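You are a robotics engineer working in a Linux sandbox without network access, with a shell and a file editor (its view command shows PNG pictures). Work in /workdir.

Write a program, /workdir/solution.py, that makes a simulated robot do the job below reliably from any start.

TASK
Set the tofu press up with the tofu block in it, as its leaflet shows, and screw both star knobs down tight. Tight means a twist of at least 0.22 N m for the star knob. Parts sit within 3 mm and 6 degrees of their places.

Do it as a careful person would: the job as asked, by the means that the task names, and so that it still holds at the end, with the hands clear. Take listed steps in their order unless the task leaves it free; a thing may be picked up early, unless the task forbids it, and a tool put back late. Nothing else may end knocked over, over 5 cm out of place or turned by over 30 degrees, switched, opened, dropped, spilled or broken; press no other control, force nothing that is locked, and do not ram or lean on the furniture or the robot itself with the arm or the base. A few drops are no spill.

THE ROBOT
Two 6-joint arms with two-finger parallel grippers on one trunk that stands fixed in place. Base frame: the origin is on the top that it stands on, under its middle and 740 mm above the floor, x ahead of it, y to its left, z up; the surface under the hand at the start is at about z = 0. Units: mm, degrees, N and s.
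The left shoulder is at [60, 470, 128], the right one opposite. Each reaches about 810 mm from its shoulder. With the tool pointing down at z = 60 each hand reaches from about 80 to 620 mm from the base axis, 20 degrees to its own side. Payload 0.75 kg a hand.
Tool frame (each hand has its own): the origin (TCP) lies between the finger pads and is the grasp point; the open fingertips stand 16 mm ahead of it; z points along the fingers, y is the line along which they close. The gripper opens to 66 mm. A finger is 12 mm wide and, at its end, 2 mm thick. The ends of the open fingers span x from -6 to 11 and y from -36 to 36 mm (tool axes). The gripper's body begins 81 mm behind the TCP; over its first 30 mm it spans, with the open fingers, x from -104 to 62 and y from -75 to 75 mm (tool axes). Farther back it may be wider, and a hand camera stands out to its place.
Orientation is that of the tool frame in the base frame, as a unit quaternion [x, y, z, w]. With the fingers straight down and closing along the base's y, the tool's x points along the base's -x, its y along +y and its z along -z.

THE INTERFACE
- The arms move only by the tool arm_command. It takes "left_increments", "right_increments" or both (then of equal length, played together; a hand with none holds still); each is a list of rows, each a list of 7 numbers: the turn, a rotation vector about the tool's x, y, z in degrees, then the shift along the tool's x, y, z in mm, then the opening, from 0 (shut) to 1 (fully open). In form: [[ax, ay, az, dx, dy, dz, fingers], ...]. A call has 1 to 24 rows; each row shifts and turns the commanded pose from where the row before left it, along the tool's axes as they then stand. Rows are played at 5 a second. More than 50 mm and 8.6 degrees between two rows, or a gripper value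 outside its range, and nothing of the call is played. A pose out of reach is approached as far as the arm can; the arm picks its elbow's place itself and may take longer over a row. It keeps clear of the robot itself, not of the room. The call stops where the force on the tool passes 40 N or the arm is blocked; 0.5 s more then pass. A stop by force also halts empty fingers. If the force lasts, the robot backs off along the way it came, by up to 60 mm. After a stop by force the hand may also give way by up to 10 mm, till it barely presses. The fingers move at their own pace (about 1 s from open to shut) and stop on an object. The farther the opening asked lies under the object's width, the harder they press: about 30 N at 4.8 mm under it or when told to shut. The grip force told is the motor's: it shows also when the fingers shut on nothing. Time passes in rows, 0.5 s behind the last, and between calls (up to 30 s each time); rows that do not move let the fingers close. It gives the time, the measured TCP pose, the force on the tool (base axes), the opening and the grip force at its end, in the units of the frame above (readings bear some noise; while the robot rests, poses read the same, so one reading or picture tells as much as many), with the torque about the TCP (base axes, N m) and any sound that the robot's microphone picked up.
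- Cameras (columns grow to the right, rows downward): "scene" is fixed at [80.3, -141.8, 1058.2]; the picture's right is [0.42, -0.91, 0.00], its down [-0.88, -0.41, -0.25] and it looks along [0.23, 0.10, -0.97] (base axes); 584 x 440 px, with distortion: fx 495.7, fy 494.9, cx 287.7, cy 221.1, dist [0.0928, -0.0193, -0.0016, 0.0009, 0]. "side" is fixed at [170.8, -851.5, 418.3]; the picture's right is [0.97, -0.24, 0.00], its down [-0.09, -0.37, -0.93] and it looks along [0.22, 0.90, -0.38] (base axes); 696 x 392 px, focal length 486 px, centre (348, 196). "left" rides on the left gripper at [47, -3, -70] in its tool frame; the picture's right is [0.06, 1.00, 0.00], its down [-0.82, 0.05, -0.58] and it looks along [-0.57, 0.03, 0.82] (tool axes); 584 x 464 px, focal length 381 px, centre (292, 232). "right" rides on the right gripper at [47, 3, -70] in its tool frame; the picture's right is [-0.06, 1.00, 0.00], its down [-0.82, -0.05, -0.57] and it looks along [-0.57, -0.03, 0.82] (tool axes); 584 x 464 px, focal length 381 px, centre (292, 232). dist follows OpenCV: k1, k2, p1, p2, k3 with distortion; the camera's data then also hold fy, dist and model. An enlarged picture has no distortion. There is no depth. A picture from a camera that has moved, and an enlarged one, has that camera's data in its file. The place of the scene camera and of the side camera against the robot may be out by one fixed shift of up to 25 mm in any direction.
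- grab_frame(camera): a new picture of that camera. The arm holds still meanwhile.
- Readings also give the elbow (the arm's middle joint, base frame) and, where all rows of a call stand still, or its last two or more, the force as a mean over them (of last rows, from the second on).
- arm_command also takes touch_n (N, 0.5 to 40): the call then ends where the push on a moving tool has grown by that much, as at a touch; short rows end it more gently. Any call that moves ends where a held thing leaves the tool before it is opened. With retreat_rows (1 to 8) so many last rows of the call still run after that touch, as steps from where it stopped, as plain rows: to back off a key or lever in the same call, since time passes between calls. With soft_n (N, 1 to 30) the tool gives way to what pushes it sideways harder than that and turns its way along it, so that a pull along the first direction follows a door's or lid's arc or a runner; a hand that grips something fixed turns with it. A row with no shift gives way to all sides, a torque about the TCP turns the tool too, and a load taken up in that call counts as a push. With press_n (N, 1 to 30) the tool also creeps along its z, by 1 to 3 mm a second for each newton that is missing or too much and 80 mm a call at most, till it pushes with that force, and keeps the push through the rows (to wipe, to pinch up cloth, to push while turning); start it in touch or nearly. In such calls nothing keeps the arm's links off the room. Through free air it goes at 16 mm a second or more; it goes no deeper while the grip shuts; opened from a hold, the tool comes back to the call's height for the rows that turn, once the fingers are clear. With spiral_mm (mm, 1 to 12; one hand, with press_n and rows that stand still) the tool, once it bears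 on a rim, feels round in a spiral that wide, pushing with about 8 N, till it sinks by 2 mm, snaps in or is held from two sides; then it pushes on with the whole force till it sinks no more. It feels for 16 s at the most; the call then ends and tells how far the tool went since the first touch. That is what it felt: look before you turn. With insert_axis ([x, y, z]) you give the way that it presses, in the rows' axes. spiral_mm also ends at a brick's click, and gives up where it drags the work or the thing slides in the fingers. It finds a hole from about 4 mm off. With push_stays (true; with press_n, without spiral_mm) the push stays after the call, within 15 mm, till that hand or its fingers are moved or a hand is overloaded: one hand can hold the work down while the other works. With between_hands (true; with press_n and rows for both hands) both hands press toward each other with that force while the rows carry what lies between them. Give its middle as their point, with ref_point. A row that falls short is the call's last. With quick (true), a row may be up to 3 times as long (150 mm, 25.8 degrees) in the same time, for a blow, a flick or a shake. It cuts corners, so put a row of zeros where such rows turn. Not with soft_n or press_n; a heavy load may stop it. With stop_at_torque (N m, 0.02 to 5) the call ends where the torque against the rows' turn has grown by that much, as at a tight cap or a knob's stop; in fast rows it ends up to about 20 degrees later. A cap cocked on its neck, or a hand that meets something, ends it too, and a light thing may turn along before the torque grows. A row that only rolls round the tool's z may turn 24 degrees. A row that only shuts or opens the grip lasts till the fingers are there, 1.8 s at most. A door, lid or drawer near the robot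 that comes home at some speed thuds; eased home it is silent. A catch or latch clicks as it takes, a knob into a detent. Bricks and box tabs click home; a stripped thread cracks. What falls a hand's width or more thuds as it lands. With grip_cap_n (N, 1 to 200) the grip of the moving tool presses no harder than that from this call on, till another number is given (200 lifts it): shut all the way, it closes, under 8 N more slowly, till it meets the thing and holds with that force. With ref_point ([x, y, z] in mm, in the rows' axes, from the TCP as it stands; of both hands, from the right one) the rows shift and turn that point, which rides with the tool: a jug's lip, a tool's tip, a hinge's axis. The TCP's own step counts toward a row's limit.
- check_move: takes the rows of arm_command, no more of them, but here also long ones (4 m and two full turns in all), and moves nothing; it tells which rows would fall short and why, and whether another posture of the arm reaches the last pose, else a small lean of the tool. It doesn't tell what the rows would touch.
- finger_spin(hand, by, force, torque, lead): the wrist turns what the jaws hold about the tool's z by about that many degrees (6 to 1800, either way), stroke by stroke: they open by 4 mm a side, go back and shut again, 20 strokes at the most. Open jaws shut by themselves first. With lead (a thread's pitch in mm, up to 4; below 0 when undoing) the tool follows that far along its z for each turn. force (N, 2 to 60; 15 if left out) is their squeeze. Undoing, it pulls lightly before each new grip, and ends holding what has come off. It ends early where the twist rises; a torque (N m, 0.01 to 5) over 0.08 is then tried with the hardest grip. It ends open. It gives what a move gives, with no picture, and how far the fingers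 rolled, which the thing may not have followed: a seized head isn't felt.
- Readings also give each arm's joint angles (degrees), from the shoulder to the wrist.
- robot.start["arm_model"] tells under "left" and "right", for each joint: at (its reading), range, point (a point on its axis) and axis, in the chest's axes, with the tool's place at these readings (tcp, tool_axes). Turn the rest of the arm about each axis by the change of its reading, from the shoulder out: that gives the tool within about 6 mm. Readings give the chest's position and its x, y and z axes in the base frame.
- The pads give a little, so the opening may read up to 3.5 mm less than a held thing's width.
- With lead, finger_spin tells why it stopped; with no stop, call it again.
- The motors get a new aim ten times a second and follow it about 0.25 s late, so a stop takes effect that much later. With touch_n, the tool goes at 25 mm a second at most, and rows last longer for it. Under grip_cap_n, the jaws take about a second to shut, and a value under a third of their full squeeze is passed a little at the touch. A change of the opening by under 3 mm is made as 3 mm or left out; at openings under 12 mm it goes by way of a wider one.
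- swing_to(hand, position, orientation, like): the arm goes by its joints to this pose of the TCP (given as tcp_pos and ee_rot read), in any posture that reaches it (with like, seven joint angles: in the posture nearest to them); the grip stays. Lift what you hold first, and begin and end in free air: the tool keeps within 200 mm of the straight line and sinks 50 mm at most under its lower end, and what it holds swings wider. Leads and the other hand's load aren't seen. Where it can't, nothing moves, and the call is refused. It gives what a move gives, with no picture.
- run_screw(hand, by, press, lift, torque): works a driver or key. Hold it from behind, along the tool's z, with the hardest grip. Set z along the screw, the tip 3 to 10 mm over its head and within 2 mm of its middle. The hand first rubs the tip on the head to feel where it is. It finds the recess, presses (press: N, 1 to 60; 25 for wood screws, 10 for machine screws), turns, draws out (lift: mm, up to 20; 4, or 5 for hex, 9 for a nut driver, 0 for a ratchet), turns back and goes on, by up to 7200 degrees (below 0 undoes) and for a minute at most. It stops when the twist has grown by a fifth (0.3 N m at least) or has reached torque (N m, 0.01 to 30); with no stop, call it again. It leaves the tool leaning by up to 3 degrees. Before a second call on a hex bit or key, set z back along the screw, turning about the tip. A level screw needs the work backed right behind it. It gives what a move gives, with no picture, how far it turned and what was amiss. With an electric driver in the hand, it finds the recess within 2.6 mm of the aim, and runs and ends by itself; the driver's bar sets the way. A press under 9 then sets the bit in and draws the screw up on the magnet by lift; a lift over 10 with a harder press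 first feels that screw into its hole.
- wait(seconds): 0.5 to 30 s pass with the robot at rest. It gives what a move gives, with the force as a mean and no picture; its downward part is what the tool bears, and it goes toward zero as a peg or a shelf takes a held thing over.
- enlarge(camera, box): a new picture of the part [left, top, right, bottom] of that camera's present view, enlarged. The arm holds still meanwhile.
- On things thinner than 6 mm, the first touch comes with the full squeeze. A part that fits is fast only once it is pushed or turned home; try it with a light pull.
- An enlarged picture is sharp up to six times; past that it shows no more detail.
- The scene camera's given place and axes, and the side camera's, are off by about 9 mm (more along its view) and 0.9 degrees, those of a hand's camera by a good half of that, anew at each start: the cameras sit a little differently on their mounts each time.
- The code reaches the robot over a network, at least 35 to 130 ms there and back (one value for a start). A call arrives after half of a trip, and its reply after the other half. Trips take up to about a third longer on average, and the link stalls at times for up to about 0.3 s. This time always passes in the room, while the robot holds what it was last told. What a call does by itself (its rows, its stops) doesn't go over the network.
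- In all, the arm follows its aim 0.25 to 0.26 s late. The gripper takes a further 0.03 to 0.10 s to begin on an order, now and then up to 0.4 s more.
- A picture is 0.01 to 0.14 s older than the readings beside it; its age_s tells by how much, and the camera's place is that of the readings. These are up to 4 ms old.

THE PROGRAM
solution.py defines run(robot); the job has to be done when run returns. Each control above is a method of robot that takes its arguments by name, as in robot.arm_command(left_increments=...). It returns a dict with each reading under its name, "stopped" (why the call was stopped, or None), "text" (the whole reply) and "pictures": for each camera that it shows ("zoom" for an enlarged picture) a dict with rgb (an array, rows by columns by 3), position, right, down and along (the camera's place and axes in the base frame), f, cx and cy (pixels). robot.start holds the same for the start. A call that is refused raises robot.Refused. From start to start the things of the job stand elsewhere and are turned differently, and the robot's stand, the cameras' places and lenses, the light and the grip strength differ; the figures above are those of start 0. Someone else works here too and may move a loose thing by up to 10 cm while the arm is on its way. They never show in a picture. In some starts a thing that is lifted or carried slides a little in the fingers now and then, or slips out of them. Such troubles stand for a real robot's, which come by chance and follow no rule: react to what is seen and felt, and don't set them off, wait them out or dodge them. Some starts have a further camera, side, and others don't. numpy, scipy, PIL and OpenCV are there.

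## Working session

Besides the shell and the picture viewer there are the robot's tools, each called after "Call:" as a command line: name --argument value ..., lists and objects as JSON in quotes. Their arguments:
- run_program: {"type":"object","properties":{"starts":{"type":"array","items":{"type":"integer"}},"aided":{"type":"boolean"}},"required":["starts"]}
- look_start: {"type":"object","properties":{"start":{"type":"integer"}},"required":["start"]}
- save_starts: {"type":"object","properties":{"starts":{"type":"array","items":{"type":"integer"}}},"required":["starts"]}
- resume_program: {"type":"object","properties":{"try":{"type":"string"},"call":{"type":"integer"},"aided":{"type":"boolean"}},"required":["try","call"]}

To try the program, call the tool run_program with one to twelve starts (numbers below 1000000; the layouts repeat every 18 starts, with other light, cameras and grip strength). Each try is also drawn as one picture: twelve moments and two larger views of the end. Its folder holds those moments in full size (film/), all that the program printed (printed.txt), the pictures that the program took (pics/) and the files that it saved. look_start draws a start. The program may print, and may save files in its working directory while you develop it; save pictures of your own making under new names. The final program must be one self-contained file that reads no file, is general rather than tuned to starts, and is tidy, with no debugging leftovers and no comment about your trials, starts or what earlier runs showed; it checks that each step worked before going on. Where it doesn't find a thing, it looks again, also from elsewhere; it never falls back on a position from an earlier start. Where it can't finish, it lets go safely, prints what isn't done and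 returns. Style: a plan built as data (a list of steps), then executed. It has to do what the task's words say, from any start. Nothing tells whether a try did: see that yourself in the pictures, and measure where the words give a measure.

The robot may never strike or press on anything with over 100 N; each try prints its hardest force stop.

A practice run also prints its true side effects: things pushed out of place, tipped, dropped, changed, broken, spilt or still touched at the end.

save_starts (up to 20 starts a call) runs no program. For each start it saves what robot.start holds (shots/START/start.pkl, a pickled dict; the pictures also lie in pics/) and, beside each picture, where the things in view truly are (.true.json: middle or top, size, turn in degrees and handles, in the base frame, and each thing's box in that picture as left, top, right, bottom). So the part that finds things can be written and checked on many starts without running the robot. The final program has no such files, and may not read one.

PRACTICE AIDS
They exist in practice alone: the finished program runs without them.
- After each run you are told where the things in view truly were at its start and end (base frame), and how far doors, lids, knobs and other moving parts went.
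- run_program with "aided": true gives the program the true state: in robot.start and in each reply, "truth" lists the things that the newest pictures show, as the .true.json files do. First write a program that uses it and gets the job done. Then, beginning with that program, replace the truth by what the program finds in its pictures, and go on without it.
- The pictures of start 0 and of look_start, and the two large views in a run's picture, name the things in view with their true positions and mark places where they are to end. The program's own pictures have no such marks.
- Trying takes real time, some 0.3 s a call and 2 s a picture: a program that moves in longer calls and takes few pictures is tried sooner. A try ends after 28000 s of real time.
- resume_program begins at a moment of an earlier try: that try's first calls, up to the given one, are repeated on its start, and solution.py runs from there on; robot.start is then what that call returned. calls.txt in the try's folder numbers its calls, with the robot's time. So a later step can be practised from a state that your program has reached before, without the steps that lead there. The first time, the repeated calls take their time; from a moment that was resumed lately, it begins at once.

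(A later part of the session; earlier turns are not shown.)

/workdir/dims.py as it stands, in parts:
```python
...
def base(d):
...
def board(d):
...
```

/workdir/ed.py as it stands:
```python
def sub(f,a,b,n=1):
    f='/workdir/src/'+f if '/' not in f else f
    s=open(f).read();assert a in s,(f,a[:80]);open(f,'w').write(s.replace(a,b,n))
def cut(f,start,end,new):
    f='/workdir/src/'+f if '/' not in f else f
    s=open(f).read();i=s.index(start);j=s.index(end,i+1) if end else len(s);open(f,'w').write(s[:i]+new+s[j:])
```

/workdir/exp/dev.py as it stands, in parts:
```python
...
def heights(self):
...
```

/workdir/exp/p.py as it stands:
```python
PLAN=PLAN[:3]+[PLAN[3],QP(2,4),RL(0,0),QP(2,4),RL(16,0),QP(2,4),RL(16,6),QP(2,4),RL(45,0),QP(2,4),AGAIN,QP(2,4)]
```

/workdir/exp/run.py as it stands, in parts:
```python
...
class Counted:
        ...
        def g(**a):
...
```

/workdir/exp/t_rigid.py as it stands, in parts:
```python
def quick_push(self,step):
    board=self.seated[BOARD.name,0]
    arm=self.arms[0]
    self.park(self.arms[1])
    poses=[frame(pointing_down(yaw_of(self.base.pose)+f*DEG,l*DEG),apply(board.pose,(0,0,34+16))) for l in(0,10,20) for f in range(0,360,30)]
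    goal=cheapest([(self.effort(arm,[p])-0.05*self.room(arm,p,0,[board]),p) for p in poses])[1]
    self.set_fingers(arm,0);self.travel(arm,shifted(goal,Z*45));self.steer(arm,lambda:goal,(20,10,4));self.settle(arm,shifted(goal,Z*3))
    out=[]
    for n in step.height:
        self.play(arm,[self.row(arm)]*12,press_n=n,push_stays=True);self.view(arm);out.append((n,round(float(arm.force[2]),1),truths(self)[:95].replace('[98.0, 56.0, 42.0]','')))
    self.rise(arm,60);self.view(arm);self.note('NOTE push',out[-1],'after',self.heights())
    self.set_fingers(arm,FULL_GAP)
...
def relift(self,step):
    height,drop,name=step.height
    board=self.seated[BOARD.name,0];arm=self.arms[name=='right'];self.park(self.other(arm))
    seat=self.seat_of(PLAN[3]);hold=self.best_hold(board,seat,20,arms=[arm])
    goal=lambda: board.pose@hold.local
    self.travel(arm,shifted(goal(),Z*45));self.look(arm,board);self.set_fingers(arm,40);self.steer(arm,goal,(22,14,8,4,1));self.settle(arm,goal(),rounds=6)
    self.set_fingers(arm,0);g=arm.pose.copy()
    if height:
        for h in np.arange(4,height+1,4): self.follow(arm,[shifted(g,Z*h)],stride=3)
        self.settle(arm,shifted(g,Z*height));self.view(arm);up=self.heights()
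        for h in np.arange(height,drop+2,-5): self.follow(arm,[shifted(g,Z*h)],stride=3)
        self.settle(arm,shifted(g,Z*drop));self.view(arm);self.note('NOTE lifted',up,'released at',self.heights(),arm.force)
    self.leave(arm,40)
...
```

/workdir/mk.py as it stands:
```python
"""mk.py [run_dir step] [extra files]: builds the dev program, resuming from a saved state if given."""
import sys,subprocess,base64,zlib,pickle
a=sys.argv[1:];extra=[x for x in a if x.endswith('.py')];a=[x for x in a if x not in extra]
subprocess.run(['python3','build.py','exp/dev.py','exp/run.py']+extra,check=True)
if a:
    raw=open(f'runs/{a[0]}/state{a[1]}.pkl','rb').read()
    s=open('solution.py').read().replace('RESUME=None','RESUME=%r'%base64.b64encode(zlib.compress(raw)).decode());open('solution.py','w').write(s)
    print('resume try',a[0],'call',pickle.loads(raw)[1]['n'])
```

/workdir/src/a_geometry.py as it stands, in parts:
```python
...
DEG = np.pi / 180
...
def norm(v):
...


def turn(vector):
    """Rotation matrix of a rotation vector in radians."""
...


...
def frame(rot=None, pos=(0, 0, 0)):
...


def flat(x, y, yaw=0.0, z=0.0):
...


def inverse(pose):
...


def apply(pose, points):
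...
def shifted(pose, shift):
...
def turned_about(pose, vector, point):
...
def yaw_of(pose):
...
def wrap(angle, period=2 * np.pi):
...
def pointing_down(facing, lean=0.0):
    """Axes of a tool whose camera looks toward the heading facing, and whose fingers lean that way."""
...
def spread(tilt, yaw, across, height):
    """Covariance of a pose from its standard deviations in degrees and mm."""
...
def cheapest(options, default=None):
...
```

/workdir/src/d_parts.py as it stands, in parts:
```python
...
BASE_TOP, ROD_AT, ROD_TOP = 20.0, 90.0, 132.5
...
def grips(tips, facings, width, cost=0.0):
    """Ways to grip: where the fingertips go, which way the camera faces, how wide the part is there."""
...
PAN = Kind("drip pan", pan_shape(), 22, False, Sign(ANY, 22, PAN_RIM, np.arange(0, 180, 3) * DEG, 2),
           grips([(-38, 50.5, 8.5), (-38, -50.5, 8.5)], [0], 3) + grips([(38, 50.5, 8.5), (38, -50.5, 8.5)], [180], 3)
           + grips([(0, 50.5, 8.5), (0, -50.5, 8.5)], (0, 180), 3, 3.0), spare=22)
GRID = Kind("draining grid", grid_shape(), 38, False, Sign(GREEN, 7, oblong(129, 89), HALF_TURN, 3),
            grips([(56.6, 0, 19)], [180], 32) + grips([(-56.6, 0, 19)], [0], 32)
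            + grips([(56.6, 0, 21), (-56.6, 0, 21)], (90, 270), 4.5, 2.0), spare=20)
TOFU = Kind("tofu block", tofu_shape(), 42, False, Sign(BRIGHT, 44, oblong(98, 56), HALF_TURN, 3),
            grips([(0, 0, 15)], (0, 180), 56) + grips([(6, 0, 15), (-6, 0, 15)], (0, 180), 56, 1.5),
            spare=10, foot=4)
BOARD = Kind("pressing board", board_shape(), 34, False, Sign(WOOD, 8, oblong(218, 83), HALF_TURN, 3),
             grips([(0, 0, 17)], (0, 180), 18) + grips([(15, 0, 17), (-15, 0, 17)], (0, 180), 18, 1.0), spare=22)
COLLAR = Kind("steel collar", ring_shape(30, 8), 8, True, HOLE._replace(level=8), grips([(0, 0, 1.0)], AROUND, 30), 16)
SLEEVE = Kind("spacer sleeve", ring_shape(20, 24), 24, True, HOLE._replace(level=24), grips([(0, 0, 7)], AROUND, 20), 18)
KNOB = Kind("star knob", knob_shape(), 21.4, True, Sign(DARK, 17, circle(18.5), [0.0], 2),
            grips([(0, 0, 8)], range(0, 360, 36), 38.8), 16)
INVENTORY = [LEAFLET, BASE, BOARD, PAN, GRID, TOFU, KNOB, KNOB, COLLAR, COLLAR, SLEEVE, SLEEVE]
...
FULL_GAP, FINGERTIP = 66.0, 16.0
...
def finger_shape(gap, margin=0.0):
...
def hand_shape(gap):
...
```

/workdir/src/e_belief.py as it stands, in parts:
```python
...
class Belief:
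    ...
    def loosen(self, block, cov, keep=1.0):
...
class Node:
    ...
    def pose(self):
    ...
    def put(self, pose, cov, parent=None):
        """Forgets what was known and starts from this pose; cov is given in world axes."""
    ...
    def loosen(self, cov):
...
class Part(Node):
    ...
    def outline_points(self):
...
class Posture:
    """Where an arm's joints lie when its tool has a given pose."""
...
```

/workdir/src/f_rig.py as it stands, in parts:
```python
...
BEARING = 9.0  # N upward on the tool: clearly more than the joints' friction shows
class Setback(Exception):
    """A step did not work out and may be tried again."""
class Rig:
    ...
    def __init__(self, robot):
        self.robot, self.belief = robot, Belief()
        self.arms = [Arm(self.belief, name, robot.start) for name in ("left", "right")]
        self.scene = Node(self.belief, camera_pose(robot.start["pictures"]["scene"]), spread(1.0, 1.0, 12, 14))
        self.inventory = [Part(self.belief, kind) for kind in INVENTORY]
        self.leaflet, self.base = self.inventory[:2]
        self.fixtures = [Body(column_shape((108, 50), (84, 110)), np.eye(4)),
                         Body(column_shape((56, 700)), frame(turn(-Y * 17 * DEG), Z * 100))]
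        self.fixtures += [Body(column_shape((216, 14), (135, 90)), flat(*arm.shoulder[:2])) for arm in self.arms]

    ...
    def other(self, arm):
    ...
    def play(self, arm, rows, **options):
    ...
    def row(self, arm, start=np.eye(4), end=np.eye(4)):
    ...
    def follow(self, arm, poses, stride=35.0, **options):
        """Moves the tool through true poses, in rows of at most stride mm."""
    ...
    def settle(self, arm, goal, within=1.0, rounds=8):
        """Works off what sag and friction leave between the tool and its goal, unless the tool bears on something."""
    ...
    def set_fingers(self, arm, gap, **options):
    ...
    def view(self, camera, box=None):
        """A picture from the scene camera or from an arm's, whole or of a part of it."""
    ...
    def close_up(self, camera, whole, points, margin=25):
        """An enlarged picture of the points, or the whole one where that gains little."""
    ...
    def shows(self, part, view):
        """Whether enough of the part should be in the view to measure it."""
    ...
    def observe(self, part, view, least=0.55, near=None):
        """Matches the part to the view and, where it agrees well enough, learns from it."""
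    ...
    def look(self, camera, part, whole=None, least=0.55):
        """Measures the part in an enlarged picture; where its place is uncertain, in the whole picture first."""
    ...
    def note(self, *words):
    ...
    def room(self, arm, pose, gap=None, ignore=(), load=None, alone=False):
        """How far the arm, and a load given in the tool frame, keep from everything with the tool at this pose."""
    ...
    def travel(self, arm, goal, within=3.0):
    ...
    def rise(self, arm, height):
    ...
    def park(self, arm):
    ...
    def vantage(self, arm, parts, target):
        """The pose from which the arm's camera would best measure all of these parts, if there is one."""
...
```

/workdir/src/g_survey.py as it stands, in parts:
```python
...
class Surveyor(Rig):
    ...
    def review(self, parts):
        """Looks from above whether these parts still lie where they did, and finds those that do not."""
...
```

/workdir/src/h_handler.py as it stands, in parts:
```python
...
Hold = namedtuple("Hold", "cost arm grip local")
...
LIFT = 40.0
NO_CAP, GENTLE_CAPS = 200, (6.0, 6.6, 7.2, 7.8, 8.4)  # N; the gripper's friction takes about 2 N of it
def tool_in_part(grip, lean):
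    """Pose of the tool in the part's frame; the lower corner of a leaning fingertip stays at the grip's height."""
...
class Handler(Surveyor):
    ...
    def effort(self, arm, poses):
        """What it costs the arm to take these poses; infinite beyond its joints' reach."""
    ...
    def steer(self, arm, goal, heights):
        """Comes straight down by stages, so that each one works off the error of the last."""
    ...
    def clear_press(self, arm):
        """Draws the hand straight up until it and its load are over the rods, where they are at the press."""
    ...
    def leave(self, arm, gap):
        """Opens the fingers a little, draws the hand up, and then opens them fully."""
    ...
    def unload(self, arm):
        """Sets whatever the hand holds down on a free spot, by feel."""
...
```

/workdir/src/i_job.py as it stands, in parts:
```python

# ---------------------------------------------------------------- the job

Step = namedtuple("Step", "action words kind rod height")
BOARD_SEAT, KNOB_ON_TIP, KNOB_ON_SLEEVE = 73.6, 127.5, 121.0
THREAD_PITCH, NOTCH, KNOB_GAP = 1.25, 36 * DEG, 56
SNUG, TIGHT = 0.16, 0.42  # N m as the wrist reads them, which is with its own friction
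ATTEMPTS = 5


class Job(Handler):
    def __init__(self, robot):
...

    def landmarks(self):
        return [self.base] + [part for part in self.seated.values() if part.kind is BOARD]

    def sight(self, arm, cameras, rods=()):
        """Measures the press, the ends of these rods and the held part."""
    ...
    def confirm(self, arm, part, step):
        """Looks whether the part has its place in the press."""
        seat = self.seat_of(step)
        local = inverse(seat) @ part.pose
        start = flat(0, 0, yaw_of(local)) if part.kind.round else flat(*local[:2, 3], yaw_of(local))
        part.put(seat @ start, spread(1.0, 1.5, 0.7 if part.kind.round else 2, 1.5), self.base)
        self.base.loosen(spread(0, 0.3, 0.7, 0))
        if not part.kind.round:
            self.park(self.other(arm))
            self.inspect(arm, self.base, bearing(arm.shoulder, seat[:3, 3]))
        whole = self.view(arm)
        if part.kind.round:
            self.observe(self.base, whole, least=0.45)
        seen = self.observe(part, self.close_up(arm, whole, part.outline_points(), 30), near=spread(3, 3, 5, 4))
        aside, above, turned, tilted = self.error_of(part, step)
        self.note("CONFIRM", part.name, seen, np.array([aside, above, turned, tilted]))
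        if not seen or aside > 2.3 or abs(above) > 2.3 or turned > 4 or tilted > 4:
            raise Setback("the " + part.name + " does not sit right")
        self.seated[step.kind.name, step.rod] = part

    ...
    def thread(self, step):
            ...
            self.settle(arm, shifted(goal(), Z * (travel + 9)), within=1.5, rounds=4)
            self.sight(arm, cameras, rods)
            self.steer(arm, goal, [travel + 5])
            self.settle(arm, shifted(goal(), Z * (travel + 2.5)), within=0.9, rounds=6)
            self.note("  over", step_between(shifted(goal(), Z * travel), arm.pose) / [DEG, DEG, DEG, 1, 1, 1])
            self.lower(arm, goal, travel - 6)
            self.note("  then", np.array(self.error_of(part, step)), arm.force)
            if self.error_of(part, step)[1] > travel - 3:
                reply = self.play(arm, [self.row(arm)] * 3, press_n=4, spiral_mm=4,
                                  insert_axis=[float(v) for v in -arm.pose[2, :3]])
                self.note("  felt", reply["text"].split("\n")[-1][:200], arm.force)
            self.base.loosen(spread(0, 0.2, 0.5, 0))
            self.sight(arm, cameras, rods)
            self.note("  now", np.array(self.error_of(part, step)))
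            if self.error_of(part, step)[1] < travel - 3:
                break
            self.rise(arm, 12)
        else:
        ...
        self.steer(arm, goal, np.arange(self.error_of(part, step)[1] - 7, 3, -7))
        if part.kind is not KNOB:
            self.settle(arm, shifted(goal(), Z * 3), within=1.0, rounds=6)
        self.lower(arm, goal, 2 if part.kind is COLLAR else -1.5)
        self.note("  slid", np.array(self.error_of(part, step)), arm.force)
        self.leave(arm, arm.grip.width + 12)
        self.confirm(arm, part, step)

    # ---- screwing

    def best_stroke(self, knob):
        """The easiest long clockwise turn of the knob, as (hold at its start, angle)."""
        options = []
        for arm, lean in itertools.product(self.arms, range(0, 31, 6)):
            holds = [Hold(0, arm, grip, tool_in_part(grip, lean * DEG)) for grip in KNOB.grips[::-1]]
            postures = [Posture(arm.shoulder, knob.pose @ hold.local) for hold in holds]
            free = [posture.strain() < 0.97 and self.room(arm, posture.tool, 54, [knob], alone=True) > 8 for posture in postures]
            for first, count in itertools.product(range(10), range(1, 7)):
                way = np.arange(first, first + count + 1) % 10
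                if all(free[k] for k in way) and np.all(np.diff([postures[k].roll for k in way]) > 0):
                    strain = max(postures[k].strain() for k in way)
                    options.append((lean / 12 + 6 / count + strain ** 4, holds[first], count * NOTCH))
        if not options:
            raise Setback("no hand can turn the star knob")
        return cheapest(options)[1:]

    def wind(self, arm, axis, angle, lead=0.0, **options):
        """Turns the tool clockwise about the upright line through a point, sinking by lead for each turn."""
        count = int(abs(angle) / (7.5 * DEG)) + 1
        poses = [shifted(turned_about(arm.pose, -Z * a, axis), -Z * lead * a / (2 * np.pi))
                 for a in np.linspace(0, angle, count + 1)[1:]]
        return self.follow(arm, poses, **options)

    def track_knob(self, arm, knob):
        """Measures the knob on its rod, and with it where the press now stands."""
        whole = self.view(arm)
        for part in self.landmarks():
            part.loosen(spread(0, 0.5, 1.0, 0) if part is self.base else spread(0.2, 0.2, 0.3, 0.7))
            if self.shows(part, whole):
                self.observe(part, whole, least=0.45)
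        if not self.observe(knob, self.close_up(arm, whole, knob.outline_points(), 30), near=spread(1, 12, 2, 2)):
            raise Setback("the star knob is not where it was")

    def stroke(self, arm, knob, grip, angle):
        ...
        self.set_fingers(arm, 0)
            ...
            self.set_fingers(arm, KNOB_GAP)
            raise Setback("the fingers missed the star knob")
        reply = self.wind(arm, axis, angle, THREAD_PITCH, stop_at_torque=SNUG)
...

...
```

```bash
cd /workdir && python3 - <<'EOF'
from ed import *
sub('exp/t_rigid.py',"""        self.settle(arm,shifted(g,Z*drop));self.view(arm);self.note('NOTE lifted',up,'released at',self.heights(),arm.force)""",
"""        self.settle(arm,shifted(g,Z*max(drop,3)));log=[]
        for k in range(-drop):
            self.follow(arm,[shifted(arm.pose,-Z*2)],stride=2);self.view(arm);log.append((self.heights()[3:5],round(float(arm.pose[2,3]-g[2,3]),1),round(float(arm.force[2]))))
        self.view(arm);self.note('NOTE lifted',up[:6],'released at',self.heights()[:6],arm.force,log)""")
sub('exp/t_rigid.py',"self.note('NOTE push',out[-1],'after',self.heights())","self.note('NOTE push',out[-1][:2],out[-1][2].split('|')[1],'after',self.heights()[:6],(inverse(self.base.pose)@board.pose)[:3,3])")
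sub('exp/t_rigid.py',"    self.set_fingers(arm,0);self.travel(arm,shifted(goal,Z*45));","    self.set_fingers(arm,0);self.travel(arm,shifted(goal,Z*45));board.loosen(spread(0.5,0.5,1,1));self.observe(self.base,self.view(arm),least=0.4);self.look(arm,board);")
EOF
echo 'PLAN=PLAN[:4]+[s for d in(-6,3,-6,3,-4,-6,3,-4) for s in(RL(16,d),QP(2,4))]' > exp/p.py && python3 mk.py 044_start35 4 exp/t_knob.py exp/t_rigid.py exp/p.py
```

```text
resume try 044_start35 call 352
```

Call:
resume_program --try "044_start35" --call 351 --aided true

```text
start 35: the program ran to its end; ended at 818 s after 404 calls; force stops 0; side effects: none; picture: runs/045_start35/film.png
truly, at the start (base frame, mm): press base middle [259.0, 63.0, 66.0], turned -102.0 degrees; drip pan middle [378.0, 320.0, 11.0], turned -83.0 degrees; draining grid middle [136.0, 286.0, 19.0], turned 105.0 degrees; tofu block middle [269.0, 482.0, 25.0], turned -93.0 degrees; pressing board middle [414.0, -257.0, 17.0], turned 20.0 degrees; steel collar middle [391.0, 194.0, 4.0], turned 145.0 degrees; spacer sleeve middle [325.0, -426.0, 12.0], turned -127.0 degrees; steel collar middle [70.0, -253.0, 4.0], turned -120.0 degrees; spacer sleeve middle [419.0, 82.0, 12.0], turned -175.0 degrees; star knob middle [311.0, -120.0, 11.0], turned -144.0 degrees; star knob middle [239.0, -215.0, 11.0], turned 53.0 degrees; tofu press leaflet middle [576.0, 65.0, 133.0], turned -90.0 degrees
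truly, at the end (base frame, mm): press base middle [259.0, 63.0, 66.0], turned -102.0 degrees; drip pan middle [260.0, 63.0, 31.0], turned -102.0 degrees; draining grid middle [260.0, 63.0, 43.0], turned 79.0 degrees; tofu block middle [260.0, 61.0, 53.0], turned 78.0 degrees; pressing board middle [260.0, 62.0, 91.0], turned 78.0 degrees; steel collar middle [391.0, 194.0, 4.0], turned 145.0 degrees; spacer sleeve middle [325.0, -426.0, 12.0], turned -127.0 degrees; steel collar middle [70.0, -253.0, 4.0], turned -120.0 degrees; spacer sleeve middle [419.0, 82.0, 12.0], turned -175.0 degrees; star knob middle [311.0, -120.0, 11.0], turned -144.0 degrees; star knob middle [239.0, -215.0, 11.0], turned 53.0 degrees; tofu dish middle [269.0, 481.0, 5.0], turned -93.0 degrees; salt pot middle [257.0, -740.0, 21.0], turned -90.0 degrees; juice glass middle [347.0, -740.0, 43.0], turned -90.0 degrees; oil cruet middle [367.0, -840.0, 46.0], turned -90.0 degrees
```

```bash
cd /workdir && ./kl 045_start35 260 | grep -v "=="
```

```text
# NOTE lifted boa90 released at boa68 [-0.6 0.6 4.5] [('74', 0.1, 2), ('74', 0.1, 6), ('74', 0.1, 12), ('74', 0.0, 14), ('70', -4.9, 4), ('68', -6.2, 4)]
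# NOTE push (4, 5.1) board [68.0, 102.0] t0 after boa74 [ 0.17 -0.62 73.84]
# NOTE lifted boa90 released at boa76 [-0.6 0.3 -1.5] []
# NOTE push (4, 5.3) board [68.0, 102.0] t0 after boa74 [-0.32 0.11 73.97]
# NOTE lifted boa90 released at boa74 [-1.9 4.5 16.7] [('74', 1.2, 2), ('74', 0.9, 6), ('74', 0.9, 12), ('74', 0.9, 14), ('74', 0.8, 16), ('74', 0.8, 17)]
# NOTE push (4, 7.2) board [74.0, 109.0] t0 after boa74 [-0.98 0.3 74.11]
# NOTE lifted boa90 released at boa73 [-0.3 4.3 2.6] []
# NOTE push (4, 4.5) board [68.0, 102.0] t0 after boa74 [-0.5 -0.76 73.93]
# NOTE lifted boa89 released at boa74 [-2.5 4.5 5.6] [('74', 2.0, -2), ('75', 1.7, -1), ('74', 1.1, 4), ('74', 1.0, 6)]
# NOTE push (4, 5.4) board [67.0, 109.0] t2 after boa74 [-0.8 -0.87 74.14]
# NOTE lifted boa89 released at boa74 [-0.6 1.6 9.6] [('75', 2.3, -2), ('76', 2.3, 0), ('75', 1.4, 2), ('74', 0.7, 2), ('74', 0.7, 7), ('74', 0.7, 10)]
# NOTE push (4, 5.2) board [74.0, 109.0] t0 after boa74 [-1.6 -1.29 74.43]
# NOTE lifted boa92 released at boa73 [-3.9 5.3 10. ] []
# NOTE push (4, 5.2) board [68.0, 102.0] t0 after boa74 [-0.42 -0.53 73.69]
# NOTE lifted boa90 released at boa74 [-1.1 2.5 10.1] [('75', 1.3, -1), ('75', 1.3, -2), ('74', 0.6, 5), ('74', 0.6, 10)]
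# NOTE push (4, 4.5) board [74.0, 109.0] t0 after boa74 [-1.05 -0.98 74.35]
```

```bash
cd /workdir && for r in 032_start35 035_start35 036_start35 037_start36 038_start36 039_start36 040_start36; do echo $r; grep "NOTE" runs/$r/fits.txt | grep "board [0-9]" | cut -c1-70 | sed 's/# NOTE //; s/block.*//' | tr '\n' ';'; echo; done; sed -n 1,12p runs/045_start35/calls.txt | cut -c1-200
```

```text
032_start35

035_start35

036_start35
free board 73.83 tool 300.5 F -0.4 ;over board 73.64 tool 126.8 F 0.8 ;1 board 72.26 tool 122.1 F 1.7 ;2 board 70.58 tool 120.5 F 3.2 ;3 board 68.57 tool 118.1 F 3.4 ;4 board 67.58 tool 117.2 F 4.7 ;6 board 66.13 tool 115.8 F 6.4 ;8 board 63.69 tool 113.2 F 8.5 ;off board 71.03 tool 138.0 F -2.4 ;later board 71.28 tool 140.5 F -0.6 ;
037_start36

038_start36

039_start36
free board 74.4 tool 297.3 F -0.6 ;over board 74.24 tool 129.2 F 1.9 ;2 board 71.31 tool 123.9 F 2.6 ;4 board 67.32 tool 119.7 F 5.3 ;5 board 66.1 tool 118.3 F 7.2 ;off board 73.84 tool 143.0 F -2.0 ;later board 73.88 tool 145.2 F -1.3 ;
040_start36
free board 74.4 tool 299.2 F 0.6 ;over board 74.48 tool 127.8 F 0.7 ;2 board 72.08 tool 124.7 F 2.8 ;4 board 70.74 tool 123.6 F 6.1 ;5 board 70.65 tool 123.5 F 5.7 ;off board 74.03 tool 150.0 F -0.9 ;later board 74.07 tool 151.3 F -0.4 ;
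1 1.0 s arm_command
2 1.8 s arm_command
3 5.4 s arm_command
4 5.5 s grab_frame
5 8.3 s arm_command
6 8.3 s grab_frame
7 8.7 s grab_frame
8 8.8 s enlarge
9 9.3 s enlarge
10 9.8 s enlarge
11 10.7 s enlarge
12 11.4 s enlarge
```

```bash
cd /workdir && ls runs/043_start35/pics | grep zoom | tail -5; python3 - <<'EOF'
import glob
fs=sorted(glob.glob('/workdir/runs/043_start35/pics/*_zoom.png'))
print(len(fs),fs[-1])
EOF
cp $(ls runs/043_start35/pics/*_zoom.png | tail -1) tmp/a.png
```

```text
975_zoom.png
988_zoom.json
988_zoom.png
998_zoom.json
998_zoom.png
26 /workdir/runs/043_start35/pics/998_zoom.png
```

View /workdir/tmp/a.png

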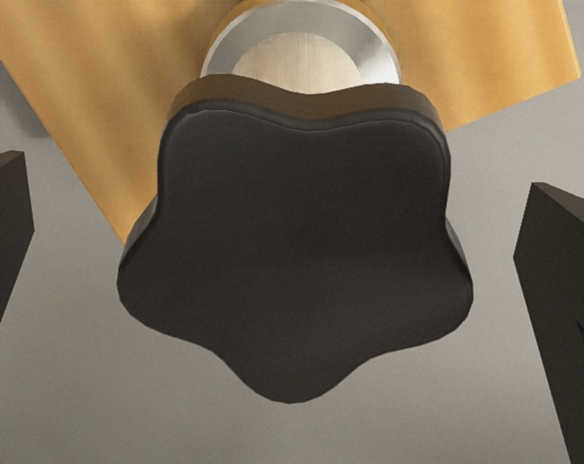

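```bash
cd /workdir && for r in runs/02[6-9]*; do echo -n "$r: "; grep -h "turned [0-9]* \[-\?[0-9.]*\] " $r/fits.txt | sed 's/.*turned [0-9]* \[\(-\?[0-9.]*\)\].*/\1/' | python3 -c "
import sys,numpy as np
v=np.array([float(x) for x in sys.stdin.read().split()]); print(len(v),(v.mean().round(3),v.min(),v.max()) if len(v) else '')"; done; grep -h "turned.*(" runs/029*/fits.txt runs/033*/fits.txt | sed "s/, ''//g; s/ F .*//" | cut -c1-260
```

```text
runs/026_start11: 0 
runs/027_start11: 0 
runs/028_start11: 0 
runs/029_start34: 25 (np.float64(-0.046), np.float64(-0.1), np.float64(-0.0))
runs/029_start35: 23 (np.float64(-0.037), np.float64(-0.07), np.float64(0.01))
runs/029_start36: 18 (np.float64(-0.044), np.float64(-0.09), np.float64(-0.01))
runs/029_start37: 25 (np.float64(-0.042), np.float64(-0.13), np.float64(-0.01))
#   turned 175 [0.02, (174.9, -0.26), (174.9, -0.55)]
#   turned 186 [0.0, (172.1, -0.23), (173.8, -0.29), (175.6, -0.31), (177.4, -0.28), (179.3, -0.31), (181.3, -0.29), (183.2, -0.31), (185.1, -0.29), (186.0, -0.46)]
#   turned 3 [0.05, (1.9, -0.04), (2.8, -0.29), (2.8, -0.58)]
#   turned 2 [0.32, (2.2, 0.04), (2.3, -0.19), (2.4, -0.52)]
#   turned 175 [-0.02, (174.5, -0.27), (174.8, -0.55)]
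#   turned 221 [0.26, (210.9, 0.04), (211.1, -0.29), (212.8, -0.31), (214.7, -0.37), (216.7, -0.37), (218.7, -0.34), (220.0, -0.4), (220.5, -0.63)]
#   turned 3 [0.04, (2.1, -0.04), (3.0, -0.27), (3.1, -0.52)]
#   turned 2 [0.27, (1.8, -0.06), (1.7, -0.38), (2.0, -0.58)]
#   turned 108 [0.17, (94.0, -0.14), (95.1, -0.26), (97.3, -0.23), (99.2, -0.24), (100.8, -0.33), (102.7, -0.35), (104.5, -0.41), (106.0, -0.39), (107.7, -0.43)]
#   turned 88 [0.18, (73.4, -0.07), (74.6, -0.18), (76.7, -0.25), (78.8, -0.3), (80.2, -0.32), (82.1, -0.31), (84.2, -0.35), (85.7, -0.38), (87.6, -0.43)]
#   turned 3 [0.43, (2.8, 0.13), (2.7, -0.15), (2.9, -0.44)]
#   turned 3 [0.41, (2.4, 0.04), (2.4, -0.19), (2.8, -0.46)]
#   turned 185 [0.05, (183.2, -0.02), (185.0, -0.13), (185.0, -0.41), (185.1, -0.69)]
#   turned 21 [0.26, (9.7, 0.02), (10.0, -0.28), (11.7, -0.27), (13.7, -0.34), (15.5, -0.28), (17.4, -0.29), (19.5, -0.3), (20.5, -0.43)]
#   turned 3 [0.02, (1.5, -0.03), (3.2, -0.22), (3.2, -0.48)]
#   turned 2 [0.33, (2.3, 0.02), (2.4, -0.32), (2.5, -0.52)]
#   turned 106 [0.19, (93.7, -0.04), (94.6, -0.21), (96.6, -0.23), (98.5, -0.3), (100.1, -0.26), (102.1, -0.37), (103.9, -0.37), (105.5, -0.42)]
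#   turned 87 [0.15, (73.1, -0.04), (74.3, -0.23), (76.6, -0.28), (78.0, -0.29), (79.7, -0.31), (81.6, -0.37), (83.6, -0.36), (85.0, -0.36), (86.9, -0.45)]
```

```bash
cd /workdir && cp -r src old/src_before_press && cat build.py ed.py && python3 - <<'EOF'
s=open('src/i_job.py').read()
head=s[:s.index("    # ---- screwing")]
open('src/i_job.py','w').write(head.rstrip()+"\n")
EOF
cat > src/j_knobs.py <<'EOF'


# ---------------------------------------------------------------- screwing the knobs down

THREAD_PITCH, NOTCH, KNOB_GAP = 1.25, 36 * DEG, 56
SNUG, TIGHT, UTMOST = 0.16, 0.42, 0.6  # N m as the wrist reads them, which is with its own friction
HELD_DOWN = 4.5  # mm; the tofu springs back from this


class Fitter(Builder):
    def best_stroke(self, knob, arms, alone=True):
        """The easiest long turn of the knob, as (hold at its anticlockwise end, angle)."""
        options = []
        for arm, lean in itertools.product(arms, range(0, 31, 6)):
            holds = [Hold(0, arm, grip, tool_in_part(grip, lean * DEG)) for grip in KNOB.grips[::-1]]
            postures = [Posture(arm.shoulder, knob.pose @ hold.local) for hold in holds]
            free = [posture.strain() < 0.97 and self.room(arm, posture.tool, 54, [knob], alone=alone) > 8 for posture in postures]
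            for first, count in itertools.product(range(10), range(1, 7)):
                way = np.arange(first, first + count + 1) % 10
                if all(free[k] for k in way) and np.all(np.diff([postures[k].roll for k in way]) > 0):
                    strain = max(postures[k].strain() for k in way)
                    options.append((lean / 12 + 6 / count + strain ** 4, holds[first], count * NOTCH))
        if not options:
            raise Setback("no hand can turn the star knob")
        return cheapest(options)[1:]

    def wind(self, arm, axis, angle, lead=0.0, **options):
        """Turns the tool clockwise about the upright line through a point, sinking by lead for each turn."""
        count = int(abs(angle) / (7.5 * DEG)) + 1
        poses = [shifted(turned_about(arm.pose, -Z * a, axis), -Z * lead * a / (2 * np.pi))
                 for a in np.linspace(0, angle, count + 1)[1:]]
        return self.follow(arm, poses, **options)

    def track_knob(self, arm, knob):
        """Measures the knob on its rod, and with it where the press now stands."""
        whole = self.view(arm)
        for part in self.landmarks():
            part.loosen(spread(0, 0.5, 1.0, 0) if part is self.base else spread(0.2, 0.2, 0.3, 0.7))
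            if self.shows(part, whole):
                self.observe(part, whole, least=0.45)
        view, start = self.close_up(arm, whole, knob.outline_points(), 30), knob.pose
        for angle in (0, 24, -24):
            if self.observe(knob, view, near=spread(1, 12, 2, 2)):
                return
            knob.put(start @ flat(0, 0, angle * DEG or -24 * DEG * np.sign(angle - 1)), spread(0.7, 12, 0.5, 2), self.base)
        raise Setback("the star knob is not where it was")

    def pull_tight(self, arm, knob, steps):
        """Turns the gripped knob on by small steps; says whether it came to a stop that bears the twist."""
        for _ in range(steps):
            before = arm.pose
            self.wind(arm, knob.pose[:3, 3], 2 * DEG)
            stands = wrap(yaw_of(before) - yaw_of(arm.pose)) < 0.7 * DEG
            self.note("    pull", round(wrap(yaw_of(before) - yaw_of(arm.pose)) / DEG, 1), round(arm.twist, 2))
            if -arm.twist > (TIGHT if stands else UTMOST):
                return True
        return False

    def grip_knob(self, arm):
        self.set_fingers(arm, 0)
        if abs(arm.gap - KNOB.grips[0].width + 2.5) > 3:
            self.set_fingers(arm, KNOB_GAP)
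            raise Setback("the fingers missed the star knob")

    def stroke(self, arm, knob, angle):
        """Grips the knob, turns it once and lets go; gives the angle turned and whether the knob has stopped."""
        self.grip_knob(arm)
        start = arm.pose
        if angle > 0:
            reply = self.wind(arm, knob.pose[:3, 3], angle, THREAD_PITCH, stop_at_torque=SNUG)
            stopped = bool(reply["stopped"] or -arm.twist > SNUG) and self.pull_tight(arm, knob, 20)
        else:
            stopped = self.wind(arm, knob.pose[:3, 3], angle, THREAD_PITCH)["stopped"]
        turned = wrap(yaw_of(start) - yaw_of(arm.pose) - angle / 2) + angle / 2
        self.note("  turned", round(turned / DEG), stopped, round(arm.twist, 2), "F", arm.force, "z", round(knob.local[2, 3], 1), "base", self.base.pose[:2, 3], round(yaw_of(self.base.pose) / DEG, 1), self.heights())
        self.set_fingers(arm, KNOB_GAP)
        local = flat(np.sign(knob.local[0, 3]) * ROD_AT, 0, yaw_of(knob.local) - turned,
                     knob.local[2, 3] - THREAD_PITCH * turned / (2 * np.pi))
        knob.put(self.base.pose @ local, spread(0.7, 5, 0.3, 0.7), self.base)
        return turned, stopped

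    def screw(self, knob, hold, angle, height):
        """Turns the knob down past this height, or up where the angle is negative; says whether it stopped before."""
        arm, facing = hold.arm, yaw_of(knob.local) + min(angle, 0)

        def goal():
            spin = facing + wrap(yaw_of(knob.local) - facing, NOTCH)
            return frame(self.base.pose[:3, :3] @ turn(Z * spin), knob.pose[:3, 3]) @ hold.local

        self.note("stroke", arm.name, angle / DEG, "lean", -np.arcsin(hold.local[2, 0]) / DEG)
        self.travel(arm, shifted(goal(), Z * 35))
        self.track_knob(arm, knob)
        self.set_fingers(arm, KNOB_GAP)
        self.steer(arm, goal, (20, 10, 3))
        for _ in range(int(12 * 2 * np.pi / abs(angle))):
            self.track_knob(arm, knob)
            if (height - knob.local[2, 3]) * angle > 0:
                return False
            self.settle(arm, goal(), within=1.0, rounds=5)
            turned, stopped = self.stroke(arm, knob, angle)
            if stopped:
                return True
            self.wind(arm, knob.pose[:3, 3], wrap(yaw_of(arm.pose) - yaw_of(goal()) + turned) - turned)
        raise Setback("the star knob does not follow its thread")

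    def run_down(self, step):
        """Brings the knob to just over its sleeve, from above or, where it has gone too far, from below."""
        knob = self.seated[KNOB.name, step.rod]
        for sense, height in ((-1, KNOB_SEAT + 0.6), (1, KNOB_SEAT + 1.6)):
            if (knob.local[2, 3] - height) * sense > 0.4:
                hold, angle = self.best_stroke(knob, self.arms)
                self.park(self.other(hold.arm))
                self.screw(knob, hold, sense * angle, height)
                self.leave(hold.arm, KNOB_GAP)
        if abs(knob.local[2, 3] - KNOB_SEAT - 1) > 1.6:
            raise Setback("the star knob sticks on its rod")

    def pressing_pose(self, arm, rod):
        """Where the shut fingers can bear on the board's handle with the hand well away from the knob on this rod."""
        board, tips = self.seated[BOARD.name, 0], finger_shape(0).corners
        spot, axis = apply(self.base.pose, (-rod * 28, 0, BOARD_SEAT + BOARD.height)), apply(self.base.pose, X * rod * ROD_AT)
        options = []
        for toward, lean, roll in itertools.product(range(0, 360, 20), (14, 24, 34, 44), range(0, 360, 30)):
            rot = pointing_down(toward * DEG, lean * DEG) @ turn(Z * roll * DEG)
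            pose = frame(rot, spot - rot @ tips[(tips @ rot[2]).argmin()] * [0.5, 0.5, 1] - rot[:, 2] * [0.5, 0.5, 0] * FINGERTIP)
            near = np.linalg.norm(apply(pose, hand_shape(0).cloud)[:, :2] - axis[:2], axis=1).min()
            options.append((self.effort(arm, [pose, shifted(pose, Z * LIFT)]) + max(0, 115 - near) / 6 + lean / 30, pose))
        for cost, pose in sorted(options, key=lambda option: option[0]):
            if cost < np.inf and self.room(arm, shifted(pose, -Z * HELD_DOWN), 0, [board], alone=True) > 9:
                return pose
        raise Setback("no hand can hold the board down")

    def gauge(self, arm):
        """Measures the board's height; gives how far it lies under its seat at each rod."""
        board, whole = self.seated[BOARD.name, 0], self.view(arm)
        self.base.loosen(spread(0, 0.2, 0.5, 0))
        board.loosen(spread(0.8, 0.2, 0.4, 2.5))
        if not (self.observe(self.base, whole, least=0.45) and self.observe(board, whole, least=0.45)):
            raise Setback("the press is not where it was")
        return self.board_sink()

    def hold_board(self, arm, rod):
        """Presses the board down with one hand, under the other's eye, so that the knob runs free to its seat."""
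        board, watcher = self.seated[BOARD.name, 0], self.other(arm)
        local = inverse(self.base.pose) @ self.pressing_pose(arm, rod)

        def goal():
            return self.base.pose @ local

        self.park(watcher)
        self.set_fingers(arm, 0)
        self.travel(arm, shifted(goal(), Z * LIFT))
        self.sight(arm, [arm])
        self.watch(watcher, [board, self.base], board.pose[:3, 3])
        self.gauge(watcher)
        self.steer(arm, goal, (20, 10, 5))
        self.settle(arm, shifted(goal(), Z * 3), rounds=5)
        for newtons in np.arange(1, 7.1, 0.75):
            self.play(arm, [self.row(arm)] * 10, press_n=float(newtons), push_stays=True, insert_axis=downward(arm.pose))
            sink = self.gauge(watcher)
            self.note("  NOTE press", newtons, sink, arm.pose[:3, 3] - goal()[:3, 3], arm.force, self.heights())
            if sink[rod] > HELD_DOWN or sink[rod] + sink[-rod] > 2.6 * HELD_DOWN or (newtons > 4 and sink[rod] < 1):
                break

    def tighten(self, step):
        """Screws the knob tight while the other hand holds the board down, and tries it again with the board let go."""
        knob = self.seated[KNOB.name, step.rod]
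        self.run_down(step)
        arm = self.best_stroke(knob, self.arms)[0].arm
        helper = self.other(arm)
        self.hold_board(helper, step.rod)
        stopped = self.screw(knob, *self.best_stroke(knob, [arm], alone=False), KNOB_SEAT - 1.5)
        self.rise(helper, 30)
        if stopped:
            self.grip_knob(arm)
            stopped = self.pull_tight(arm, knob, 8)
        self.leave(arm, KNOB_GAP)
        self.track_knob(arm, knob)
        self.set_fingers(helper, FULL_GAP)
        self.park(helper)
        self.note("  NOTE tight", stopped, knob.local[2, 3], self.heights())
        if not stopped or abs(knob.local[2, 3] - KNOB_SEAT) > 2:
            raise Setback("the star knob is not tight on its seat")
EOF
cat > src/k_plan.py <<'EOF'


# ---------------------------------------------------------------- the plan

ATTEMPTS = 5


class Job(Fitter):
    def clear_hands(self):
        for arm in sorted(self.arms, key=lambda arm: arm.held is not None):
            if not arm.held and arm.pose[2, 3] < 200:
                self.rise(arm, 40)
            self.clear_press(arm)
            if arm.held:
                self.unload(arm)
            self.set_fingers(arm, FULL_GAP, grip_cap_n=NO_CAP)
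            self.park(arm)

    def recover(self):
        """Frees the hands, takes them out of sight and looks afresh at all that is not yet in the press."""
        self.clear_hands()
        self.review([part for part in self.parts if part is not self.leaflet and part.parent is not self.base])

    def carry_out(self, step):
        for attempt in range(ATTEMPTS):
            try:
                if attempt:
                    self.recover()
                step.action(self, step)
                return True
            except Setback as setback:
                self.note("Setback:", setback)
        return False


PLAN = [
    Step(Job.lay, "put the drip pan into the frame", PAN, 0, 20),
    Step(Job.lay, "put the draining grid into the pan", GRID, 0, 23.6),
    Step(Job.lay, "put the tofu on the grid", TOFU, 0, 31.6),
    Step(Job.thread, "put the pressing board on the rods", BOARD, 0, BOARD_SEAT),
    Step(Job.thread, "put a steel collar on the first rod", COLLAR, 1, 87.6),
    Step(Job.thread, "put a steel collar on the second rod", COLLAR, -1, 87.6),
    Step(Job.thread, "put a spacer sleeve on the first rod", SLEEVE, 1, 95.6),
    Step(Job.thread, "put a spacer sleeve on the second rod", SLEEVE, -1, 95.6),
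    Step(Job.thread, "put a star knob on the first rod", KNOB, 1, KNOB_ON_TIP),
    Step(Job.run_down, "run the first knob down to its sleeve", KNOB, 1, KNOB_SEAT),
    Step(Job.thread, "put a star knob on the second rod", KNOB, -1, KNOB_ON_TIP),
    Step(Job.run_down, "run the second knob down to its sleeve", KNOB, -1, KNOB_SEAT),
    Step(Job.tighten, "screw the first knob tight", KNOB, 1, KNOB_SEAT),
    Step(Job.tighten, "screw the second knob tight", KNOB, -1, KNOB_SEAT),
]
EOF
python3 - <<'EOF'
from ed import *
f='src/i_job.py'
sub(f,"# ---------------------------------------------------------------- the job","# ---------------------------------------------------------------- putting the parts into the press")
sub(f,"""BOARD_SEAT, KNOB_ON_TIP, KNOB_ON_SLEEVE = 73.6, 127.5, 121.0
THREAD_PITCH, NOTCH, KNOB_GAP = 1.25, 36 * DEG, 56
SNUG, TIGHT = 0.16, 0.42  # N m as the wrist reads them, which is with its own friction
ATTEMPTS = 5


class Job(Handler):""","""BOARD_SEAT, KNOB_SEAT, KNOB_ON_TIP = 73.6, 119.6, 127.5


def downward(tool):
    return [float(v) for v in -tool[2, :3]]


class Builder(Handler):""")
sub(f,"""                reply = self.play(arm, [self.row(arm)] * 3, press_n=4, spiral_mm=4,
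                                  insert_axis=[float(v) for v in -arm.pose[2, :3]])""","""                reply = self.play(arm, [self.row(arm)] * 3, press_n=4, spiral_mm=4, insert_axis=downward(arm.pose))""")
sub(f,"""    def landmarks(self):""","""    def watch(self, arm, parts, target):
        pose = self.vantage(arm, parts, target)
        if pose is None:
            raise Setback("the " + arm.name + " hand has no view of the press")
        self.travel(arm, pose, within=12)

    def board_sink(self):
        \"\"\"How far the board lies under its seat at each rod.\"\"\"
        local = inverse(self.base.pose) @ self.inventory[INVENTORY.index(BOARD)].pose
        return {rod: BOARD_SEAT - local[2, 3] + local[0, 2] * rod * ROD_AT for rod in (1, -1)}

    def landmarks(self):""")
f='src/j_knobs.py'
sub(f,"""        for angle in (0, 24, -24):
            if self.observe(knob, view, near=spread(1, 12, 2, 2)):
                return
            knob.put(start @ flat(0, 0, angle * DEG or -24 * DEG * np.sign(angle - 1)), spread(0.7, 12, 0.5, 2), self.base)
""","""        for angle in (24, -24, 0):
            if self.observe(knob, view, near=spread(1, 12, 2, 2)):
                return
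            knob.put(start @ flat(0, 0, angle * DEG), spread(0.7, 12, 0.5, 2), self.base)
""")
sub('src/i_job.py',"self.inventory[INVENTORY.index(BOARD)].pose","self.board.pose")
sub('src/f_rig.py',"self.leaflet, self.base = self.inventory[:2]","self.leaflet, self.base, self.board = self.inventory[:3]")
s=open(f).read()
s=s.replace('''        board, tips = self.seated[BOARD.name, 0], finger_shape(0).corners
''','''        tips = finger_shape(0).corners
''').replace("0, [board], alone=True) > 9","0, [self.board], alone=True) > 9").replace('''        board, whole = self.seated[BOARD.name, 0], self.view(arm)
''','''        whole = self.view(arm)
''').replace("        board.loosen(spread(0.8","        self.board.loosen(spread(0.8").replace("self.observe(board, whole, least=0.45)","self.observe(self.board, whole, least=0.45)").replace('''        board, watcher = self.seated[BOARD.name, 0], self.other(arm)
''','''        watcher = self.other(arm)
''').replace("[board, self.base], board.pose[:3, 3]","[self.board, self.base], self.board.pose[:3, 3]")
open(f,'w').write(s)
EOF
python3 mk.py 029_start35 12
```

```text
import glob,sys
src=''.join(open(f).read() for f in sorted(glob.glob('/workdir/src/*.py')))
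for f in sys.argv[1:]: src+='\n\n'+open(f).read()
open('/workdir/solution.py','w').write(src)
compile(src,'s','exec')
def sub(f,a,b,n=1):
    f='/workdir/src/'+f if '/' not in f else f
    s=open(f).read();assert a in s,(f,a[:80]);open(f,'w').write(s.replace(a,b,n))
def cut(f,start,end,new):
    f='/workdir/src/'+f if '/' not in f else f
    s=open(f).read();i=s.index(start);j=s.index(end,i+1) if end else len(s);open(f,'w').write(s[:i]+new+s[j:])
resume try 029_start35 call 901
```

```bash
cd /workdir && python3 - <<'EOF'
from ed import *
sub('j_knobs.py',"spot - rot @ tips[(tips @ rot[2]).argmin()] * [0.5, 0.5, 1] - rot[:, 2] * [0.5, 0.5, 0] * FINGERTIP)","spot - rot @ tips[(tips @ rot[2]).argmin()])")
EOF
python3 mk.py 029_start35 12
```

```text
resume try 029_start35 call 901
```

Call:
resume_program --try "029_start35" --call 901 --aided true

```text
start 35: the program ran to its end; ended at 1288 s after 115 calls; force stops 0; side effects: none; picture: runs/046_start35/film.png
truly, at the start (base frame, mm): press base middle [259.0, 63.0, 66.0], turned -102.0 degrees; drip pan middle [378.0, 320.0, 11.0], turned -83.0 degrees; draining grid middle [136.0, 286.0, 19.0], turned 105.0 degrees; tofu block middle [269.0, 482.0, 25.0], turned -93.0 degrees; pressing board middle [414.0, -257.0, 17.0], turned 20.0 degrees; steel collar middle [391.0, 194.0, 4.0], turned 145.0 degrees; spacer sleeve middle [325.0, -426.0, 12.0], turned -127.0 degrees; steel collar middle [70.0, -253.0, 4.0], turned -120.0 degrees; spacer sleeve middle [419.0, 82.0, 12.0], turned -175.0 degrees; star knob middle [311.0, -120.0, 11.0], turned -144.0 degrees; star knob middle [239.0, -215.0, 11.0], turned 53.0 degrees; tofu press leaflet middle [576.0, 65.0, 133.0], turned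 -90.0 degrees
truly, at the end (base frame, mm): press base middle [257.0, 68.0, 66.0], turned -98.0 degrees; drip pan middle [258.0, 68.0, 31.0], turned -98.0 degrees; draining grid middle [258.0, 68.0, 43.0], turned 82.0 degrees; tofu block middle [258.0, 66.0, 53.0], turned 82.0 degrees; pressing board middle [257.0, 67.0, 91.0], turned 82.0 degrees; steel collar middle [271.0, 157.0, 92.0], turned 108.0 degrees; spacer sleeve middle [244.0, -21.0, 108.0], turned -50.0 degrees; steel collar middle [244.0, -21.0, 92.0], turned -149.0 degrees; spacer sleeve middle [271.0, 157.0, 108.0], turned -163.0 degrees; star knob middle [270.0, 157.0, 130.0], turned -92.0 degrees; star knob middle [244.0, -21.0, 130.0], turned 63.0 degrees; tofu dish middle [269.0, 481.0, 5.0], turned -93.0 degrees; salt pot middle [257.0, -740.0, 21.0], turned -90.0 degrees; juice glass middle [347.0, -740.0, 43.0], turned -90.0 degrees; oil cruet middle [367.0, -840.0, 46.0], turned -90.0 degrees
```

```bash
cd /workdir && cat > kl <<'EOF'
#!/bin/bash
grep "TRUTH\|turned\|# ==\|Setback\|NOTE\|pull\|stroke" runs/$1/fits.txt | sed 's/  */ /g; s/F \[[^]]*\]//; s/base \[[^]]*\]//; s/np.float64(\(-\?[0-9]*\.[0-9]\)[0-9e-]*)/\1/g; s/sle[0-9]* //g' | cut -c1-${2:-330} | awk '/pull/{printf "(%s %s)",$3,$4;next}{print}'; sed 's/ *$//' runs/$1/printed.txt | grep -A12 Traceback | grep -v '^ *[~^]*$' | cut -c1-200
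EOF
./kl 046_start35 200
```

```text
# == 12 screw the first knob tight call 902 cpu 0
# NOTE press 1.0 {1: 1.2, -1: 0.2} [ 0.3 0.87 -1.63] [-0.7 -0.1 3.1] boa73 kno121 kno121
# NOTE press 1.75 {1: 3.5, -1: 2.5} [ 0.61 1.24 -3.5 ] [-1.2 -0.9 2.4] boa71 kno121 kno121
# NOTE press 2.5 {1: 4.5, -1: 3.6} [ 0.83 1.47 -4.57] [0.7 0.5 2.8] boa70 kno121 kno121
# stroke left 216.0 lean 6.000000000000002
(-0.2 0.11)(0.1 -0.21)(1.0 -0.34)(2.1 -0.34)(2.0 -0.35)(2.3 -0.33)(1.7 -0.35)(0.6 -0.58)# turned 218 True -0.58  z 120.6  79.1 boa67 kno120 kno121
(-0.0 -0.24)(0.0 -0.57)# NOTE tight True 118.96580569401823 boa74 kno120 kno121
# == 13 screw the second knob tight call 952 cpu 3
# NOTE press 1.0 {1: 0.7, -1: 1.0} [-0.02 0.66 -2.05] [ 0.6 -0.6 2.2] boa73 kno120 kno121
# NOTE press 1.75 {1: 3.3, -1: 3.7} [-0.24 0.73 -4.54] [ 0.6 -0.8 2.6] boa70 kno120 kno121
# NOTE press 2.5 {1: 4.4, -1: 4.8} [-0.24 0.82 -5.73] [0.1 1.1 2.7] boa69 kno120 kno121
# stroke right 216.0 lean 6.0
# turned 216 False 0.04  z 121.2  79.0 boa67 kno120 kno120
(-0.1 -0.03)(0.7 -0.26)(1.7 -0.26)(1.9 -0.29)(2.0 -0.26)(1.6 -0.33)(2.5 -0.28)(1.6 -0.32)(1.5 -0.42)(0.5 -0.63)# turned 46 True -0.63  z 120.5  78.9 boa66 kno120 kno120
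(-0.0 -0.29)(0.3 -0.61)# NOTE tight True 119.54871873719182 boa74 kno120 kno120
```

```bash
cd /workdir && python3 - <<'EOF'
from ed import *
cut('j_knobs.py',"        for newtons in np.arange(1, 7.1, 0.75):","    def tighten(",'''        for count in range(14):
            self.follow(arm, [shifted(arm.pose, -Z * 2)], stride=1)
            sink = self.gauge(watcher)
            self.note("  NOTE press", count, sink, arm.pose[:3, 3] - goal()[:3, 3], arm.force, self.heights())
            if sink[rod] > HELD_DOWN or sink[rod] + sink[-rod] > 2.6 * HELD_DOWN or arm.force[2] > BEARING:
                break

''')
sub('j_knobs.py','''round(arm.twist, 2), "F", arm.force, "z"''','''round(arm.twist, 2), "other", self.other(arm).force[2], round(self.other(arm).pose[2, 3], 1), "z"''')
EOF
python3 mk.py 029_start35 12
```

```text
resume try 029_start35 call 901
```

Call:
resume_program --try "029_start35" --call 901 --aided true

```text
start 35: the program ran to its end; ended at 1294 s after 135 calls; force stops 0; side effects: none; picture: runs/047_start35/film.png
truly, at the start (base frame, mm): press base middle [259.0, 63.0, 66.0], turned -102.0 degrees; drip pan middle [378.0, 320.0, 11.0], turned -83.0 degrees; draining grid middle [136.0, 286.0, 19.0], turned 105.0 degrees; tofu block middle [269.0, 482.0, 25.0], turned -93.0 degrees; pressing board middle [414.0, -257.0, 17.0], turned 20.0 degrees; steel collar middle [391.0, 194.0, 4.0], turned 145.0 degrees; spacer sleeve middle [325.0, -426.0, 12.0], turned -127.0 degrees; steel collar middle [70.0, -253.0, 4.0], turned -120.0 degrees; spacer sleeve middle [419.0, 82.0, 12.0], turned -175.0 degrees; star knob middle [311.0, -120.0, 11.0], turned -144.0 degrees; star knob middle [239.0, -215.0, 11.0], turned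 53.0 degrees; tofu press leaflet middle [576.0, 65.0, 133.0], turned -90.0 degrees
truly, at the end (base frame, mm): press base middle [257.0, 63.0, 66.0], turned -101.0 degrees; drip pan middle [258.0, 63.0, 31.0], turned -101.0 degrees; draining grid middle [258.0, 64.0, 43.0], turned 79.0 degrees; tofu block middle [258.0, 62.0, 53.0], turned 79.0 degrees; pressing board middle [257.0, 63.0, 91.0], turned 79.0 degrees; steel collar middle [273.0, 152.0, 92.0], turned 105.0 degrees; spacer sleeve middle [240.0, -25.0, 108.0], turned -53.0 degrees; steel collar middle [240.0, -25.0, 92.0], turned -152.0 degrees; spacer sleeve middle [274.0, 151.0, 108.0], turned -166.0 degrees; star knob middle [274.0, 152.0, 130.0], turned -95.0 degrees; star knob middle [240.0, -25.0, 130.0], turned 61.0 degrees; tofu dish middle [269.0, 481.0, 5.0], turned -93.0 degrees; salt pot middle [257.0, -740.0, 21.0], turned -90.0 degrees; juice glass middle [347.0, -740.0, 43.0], turned -90.0 degrees; oil cruet middle [367.0, -840.0, 46.0], turned -90.0 degrees
```

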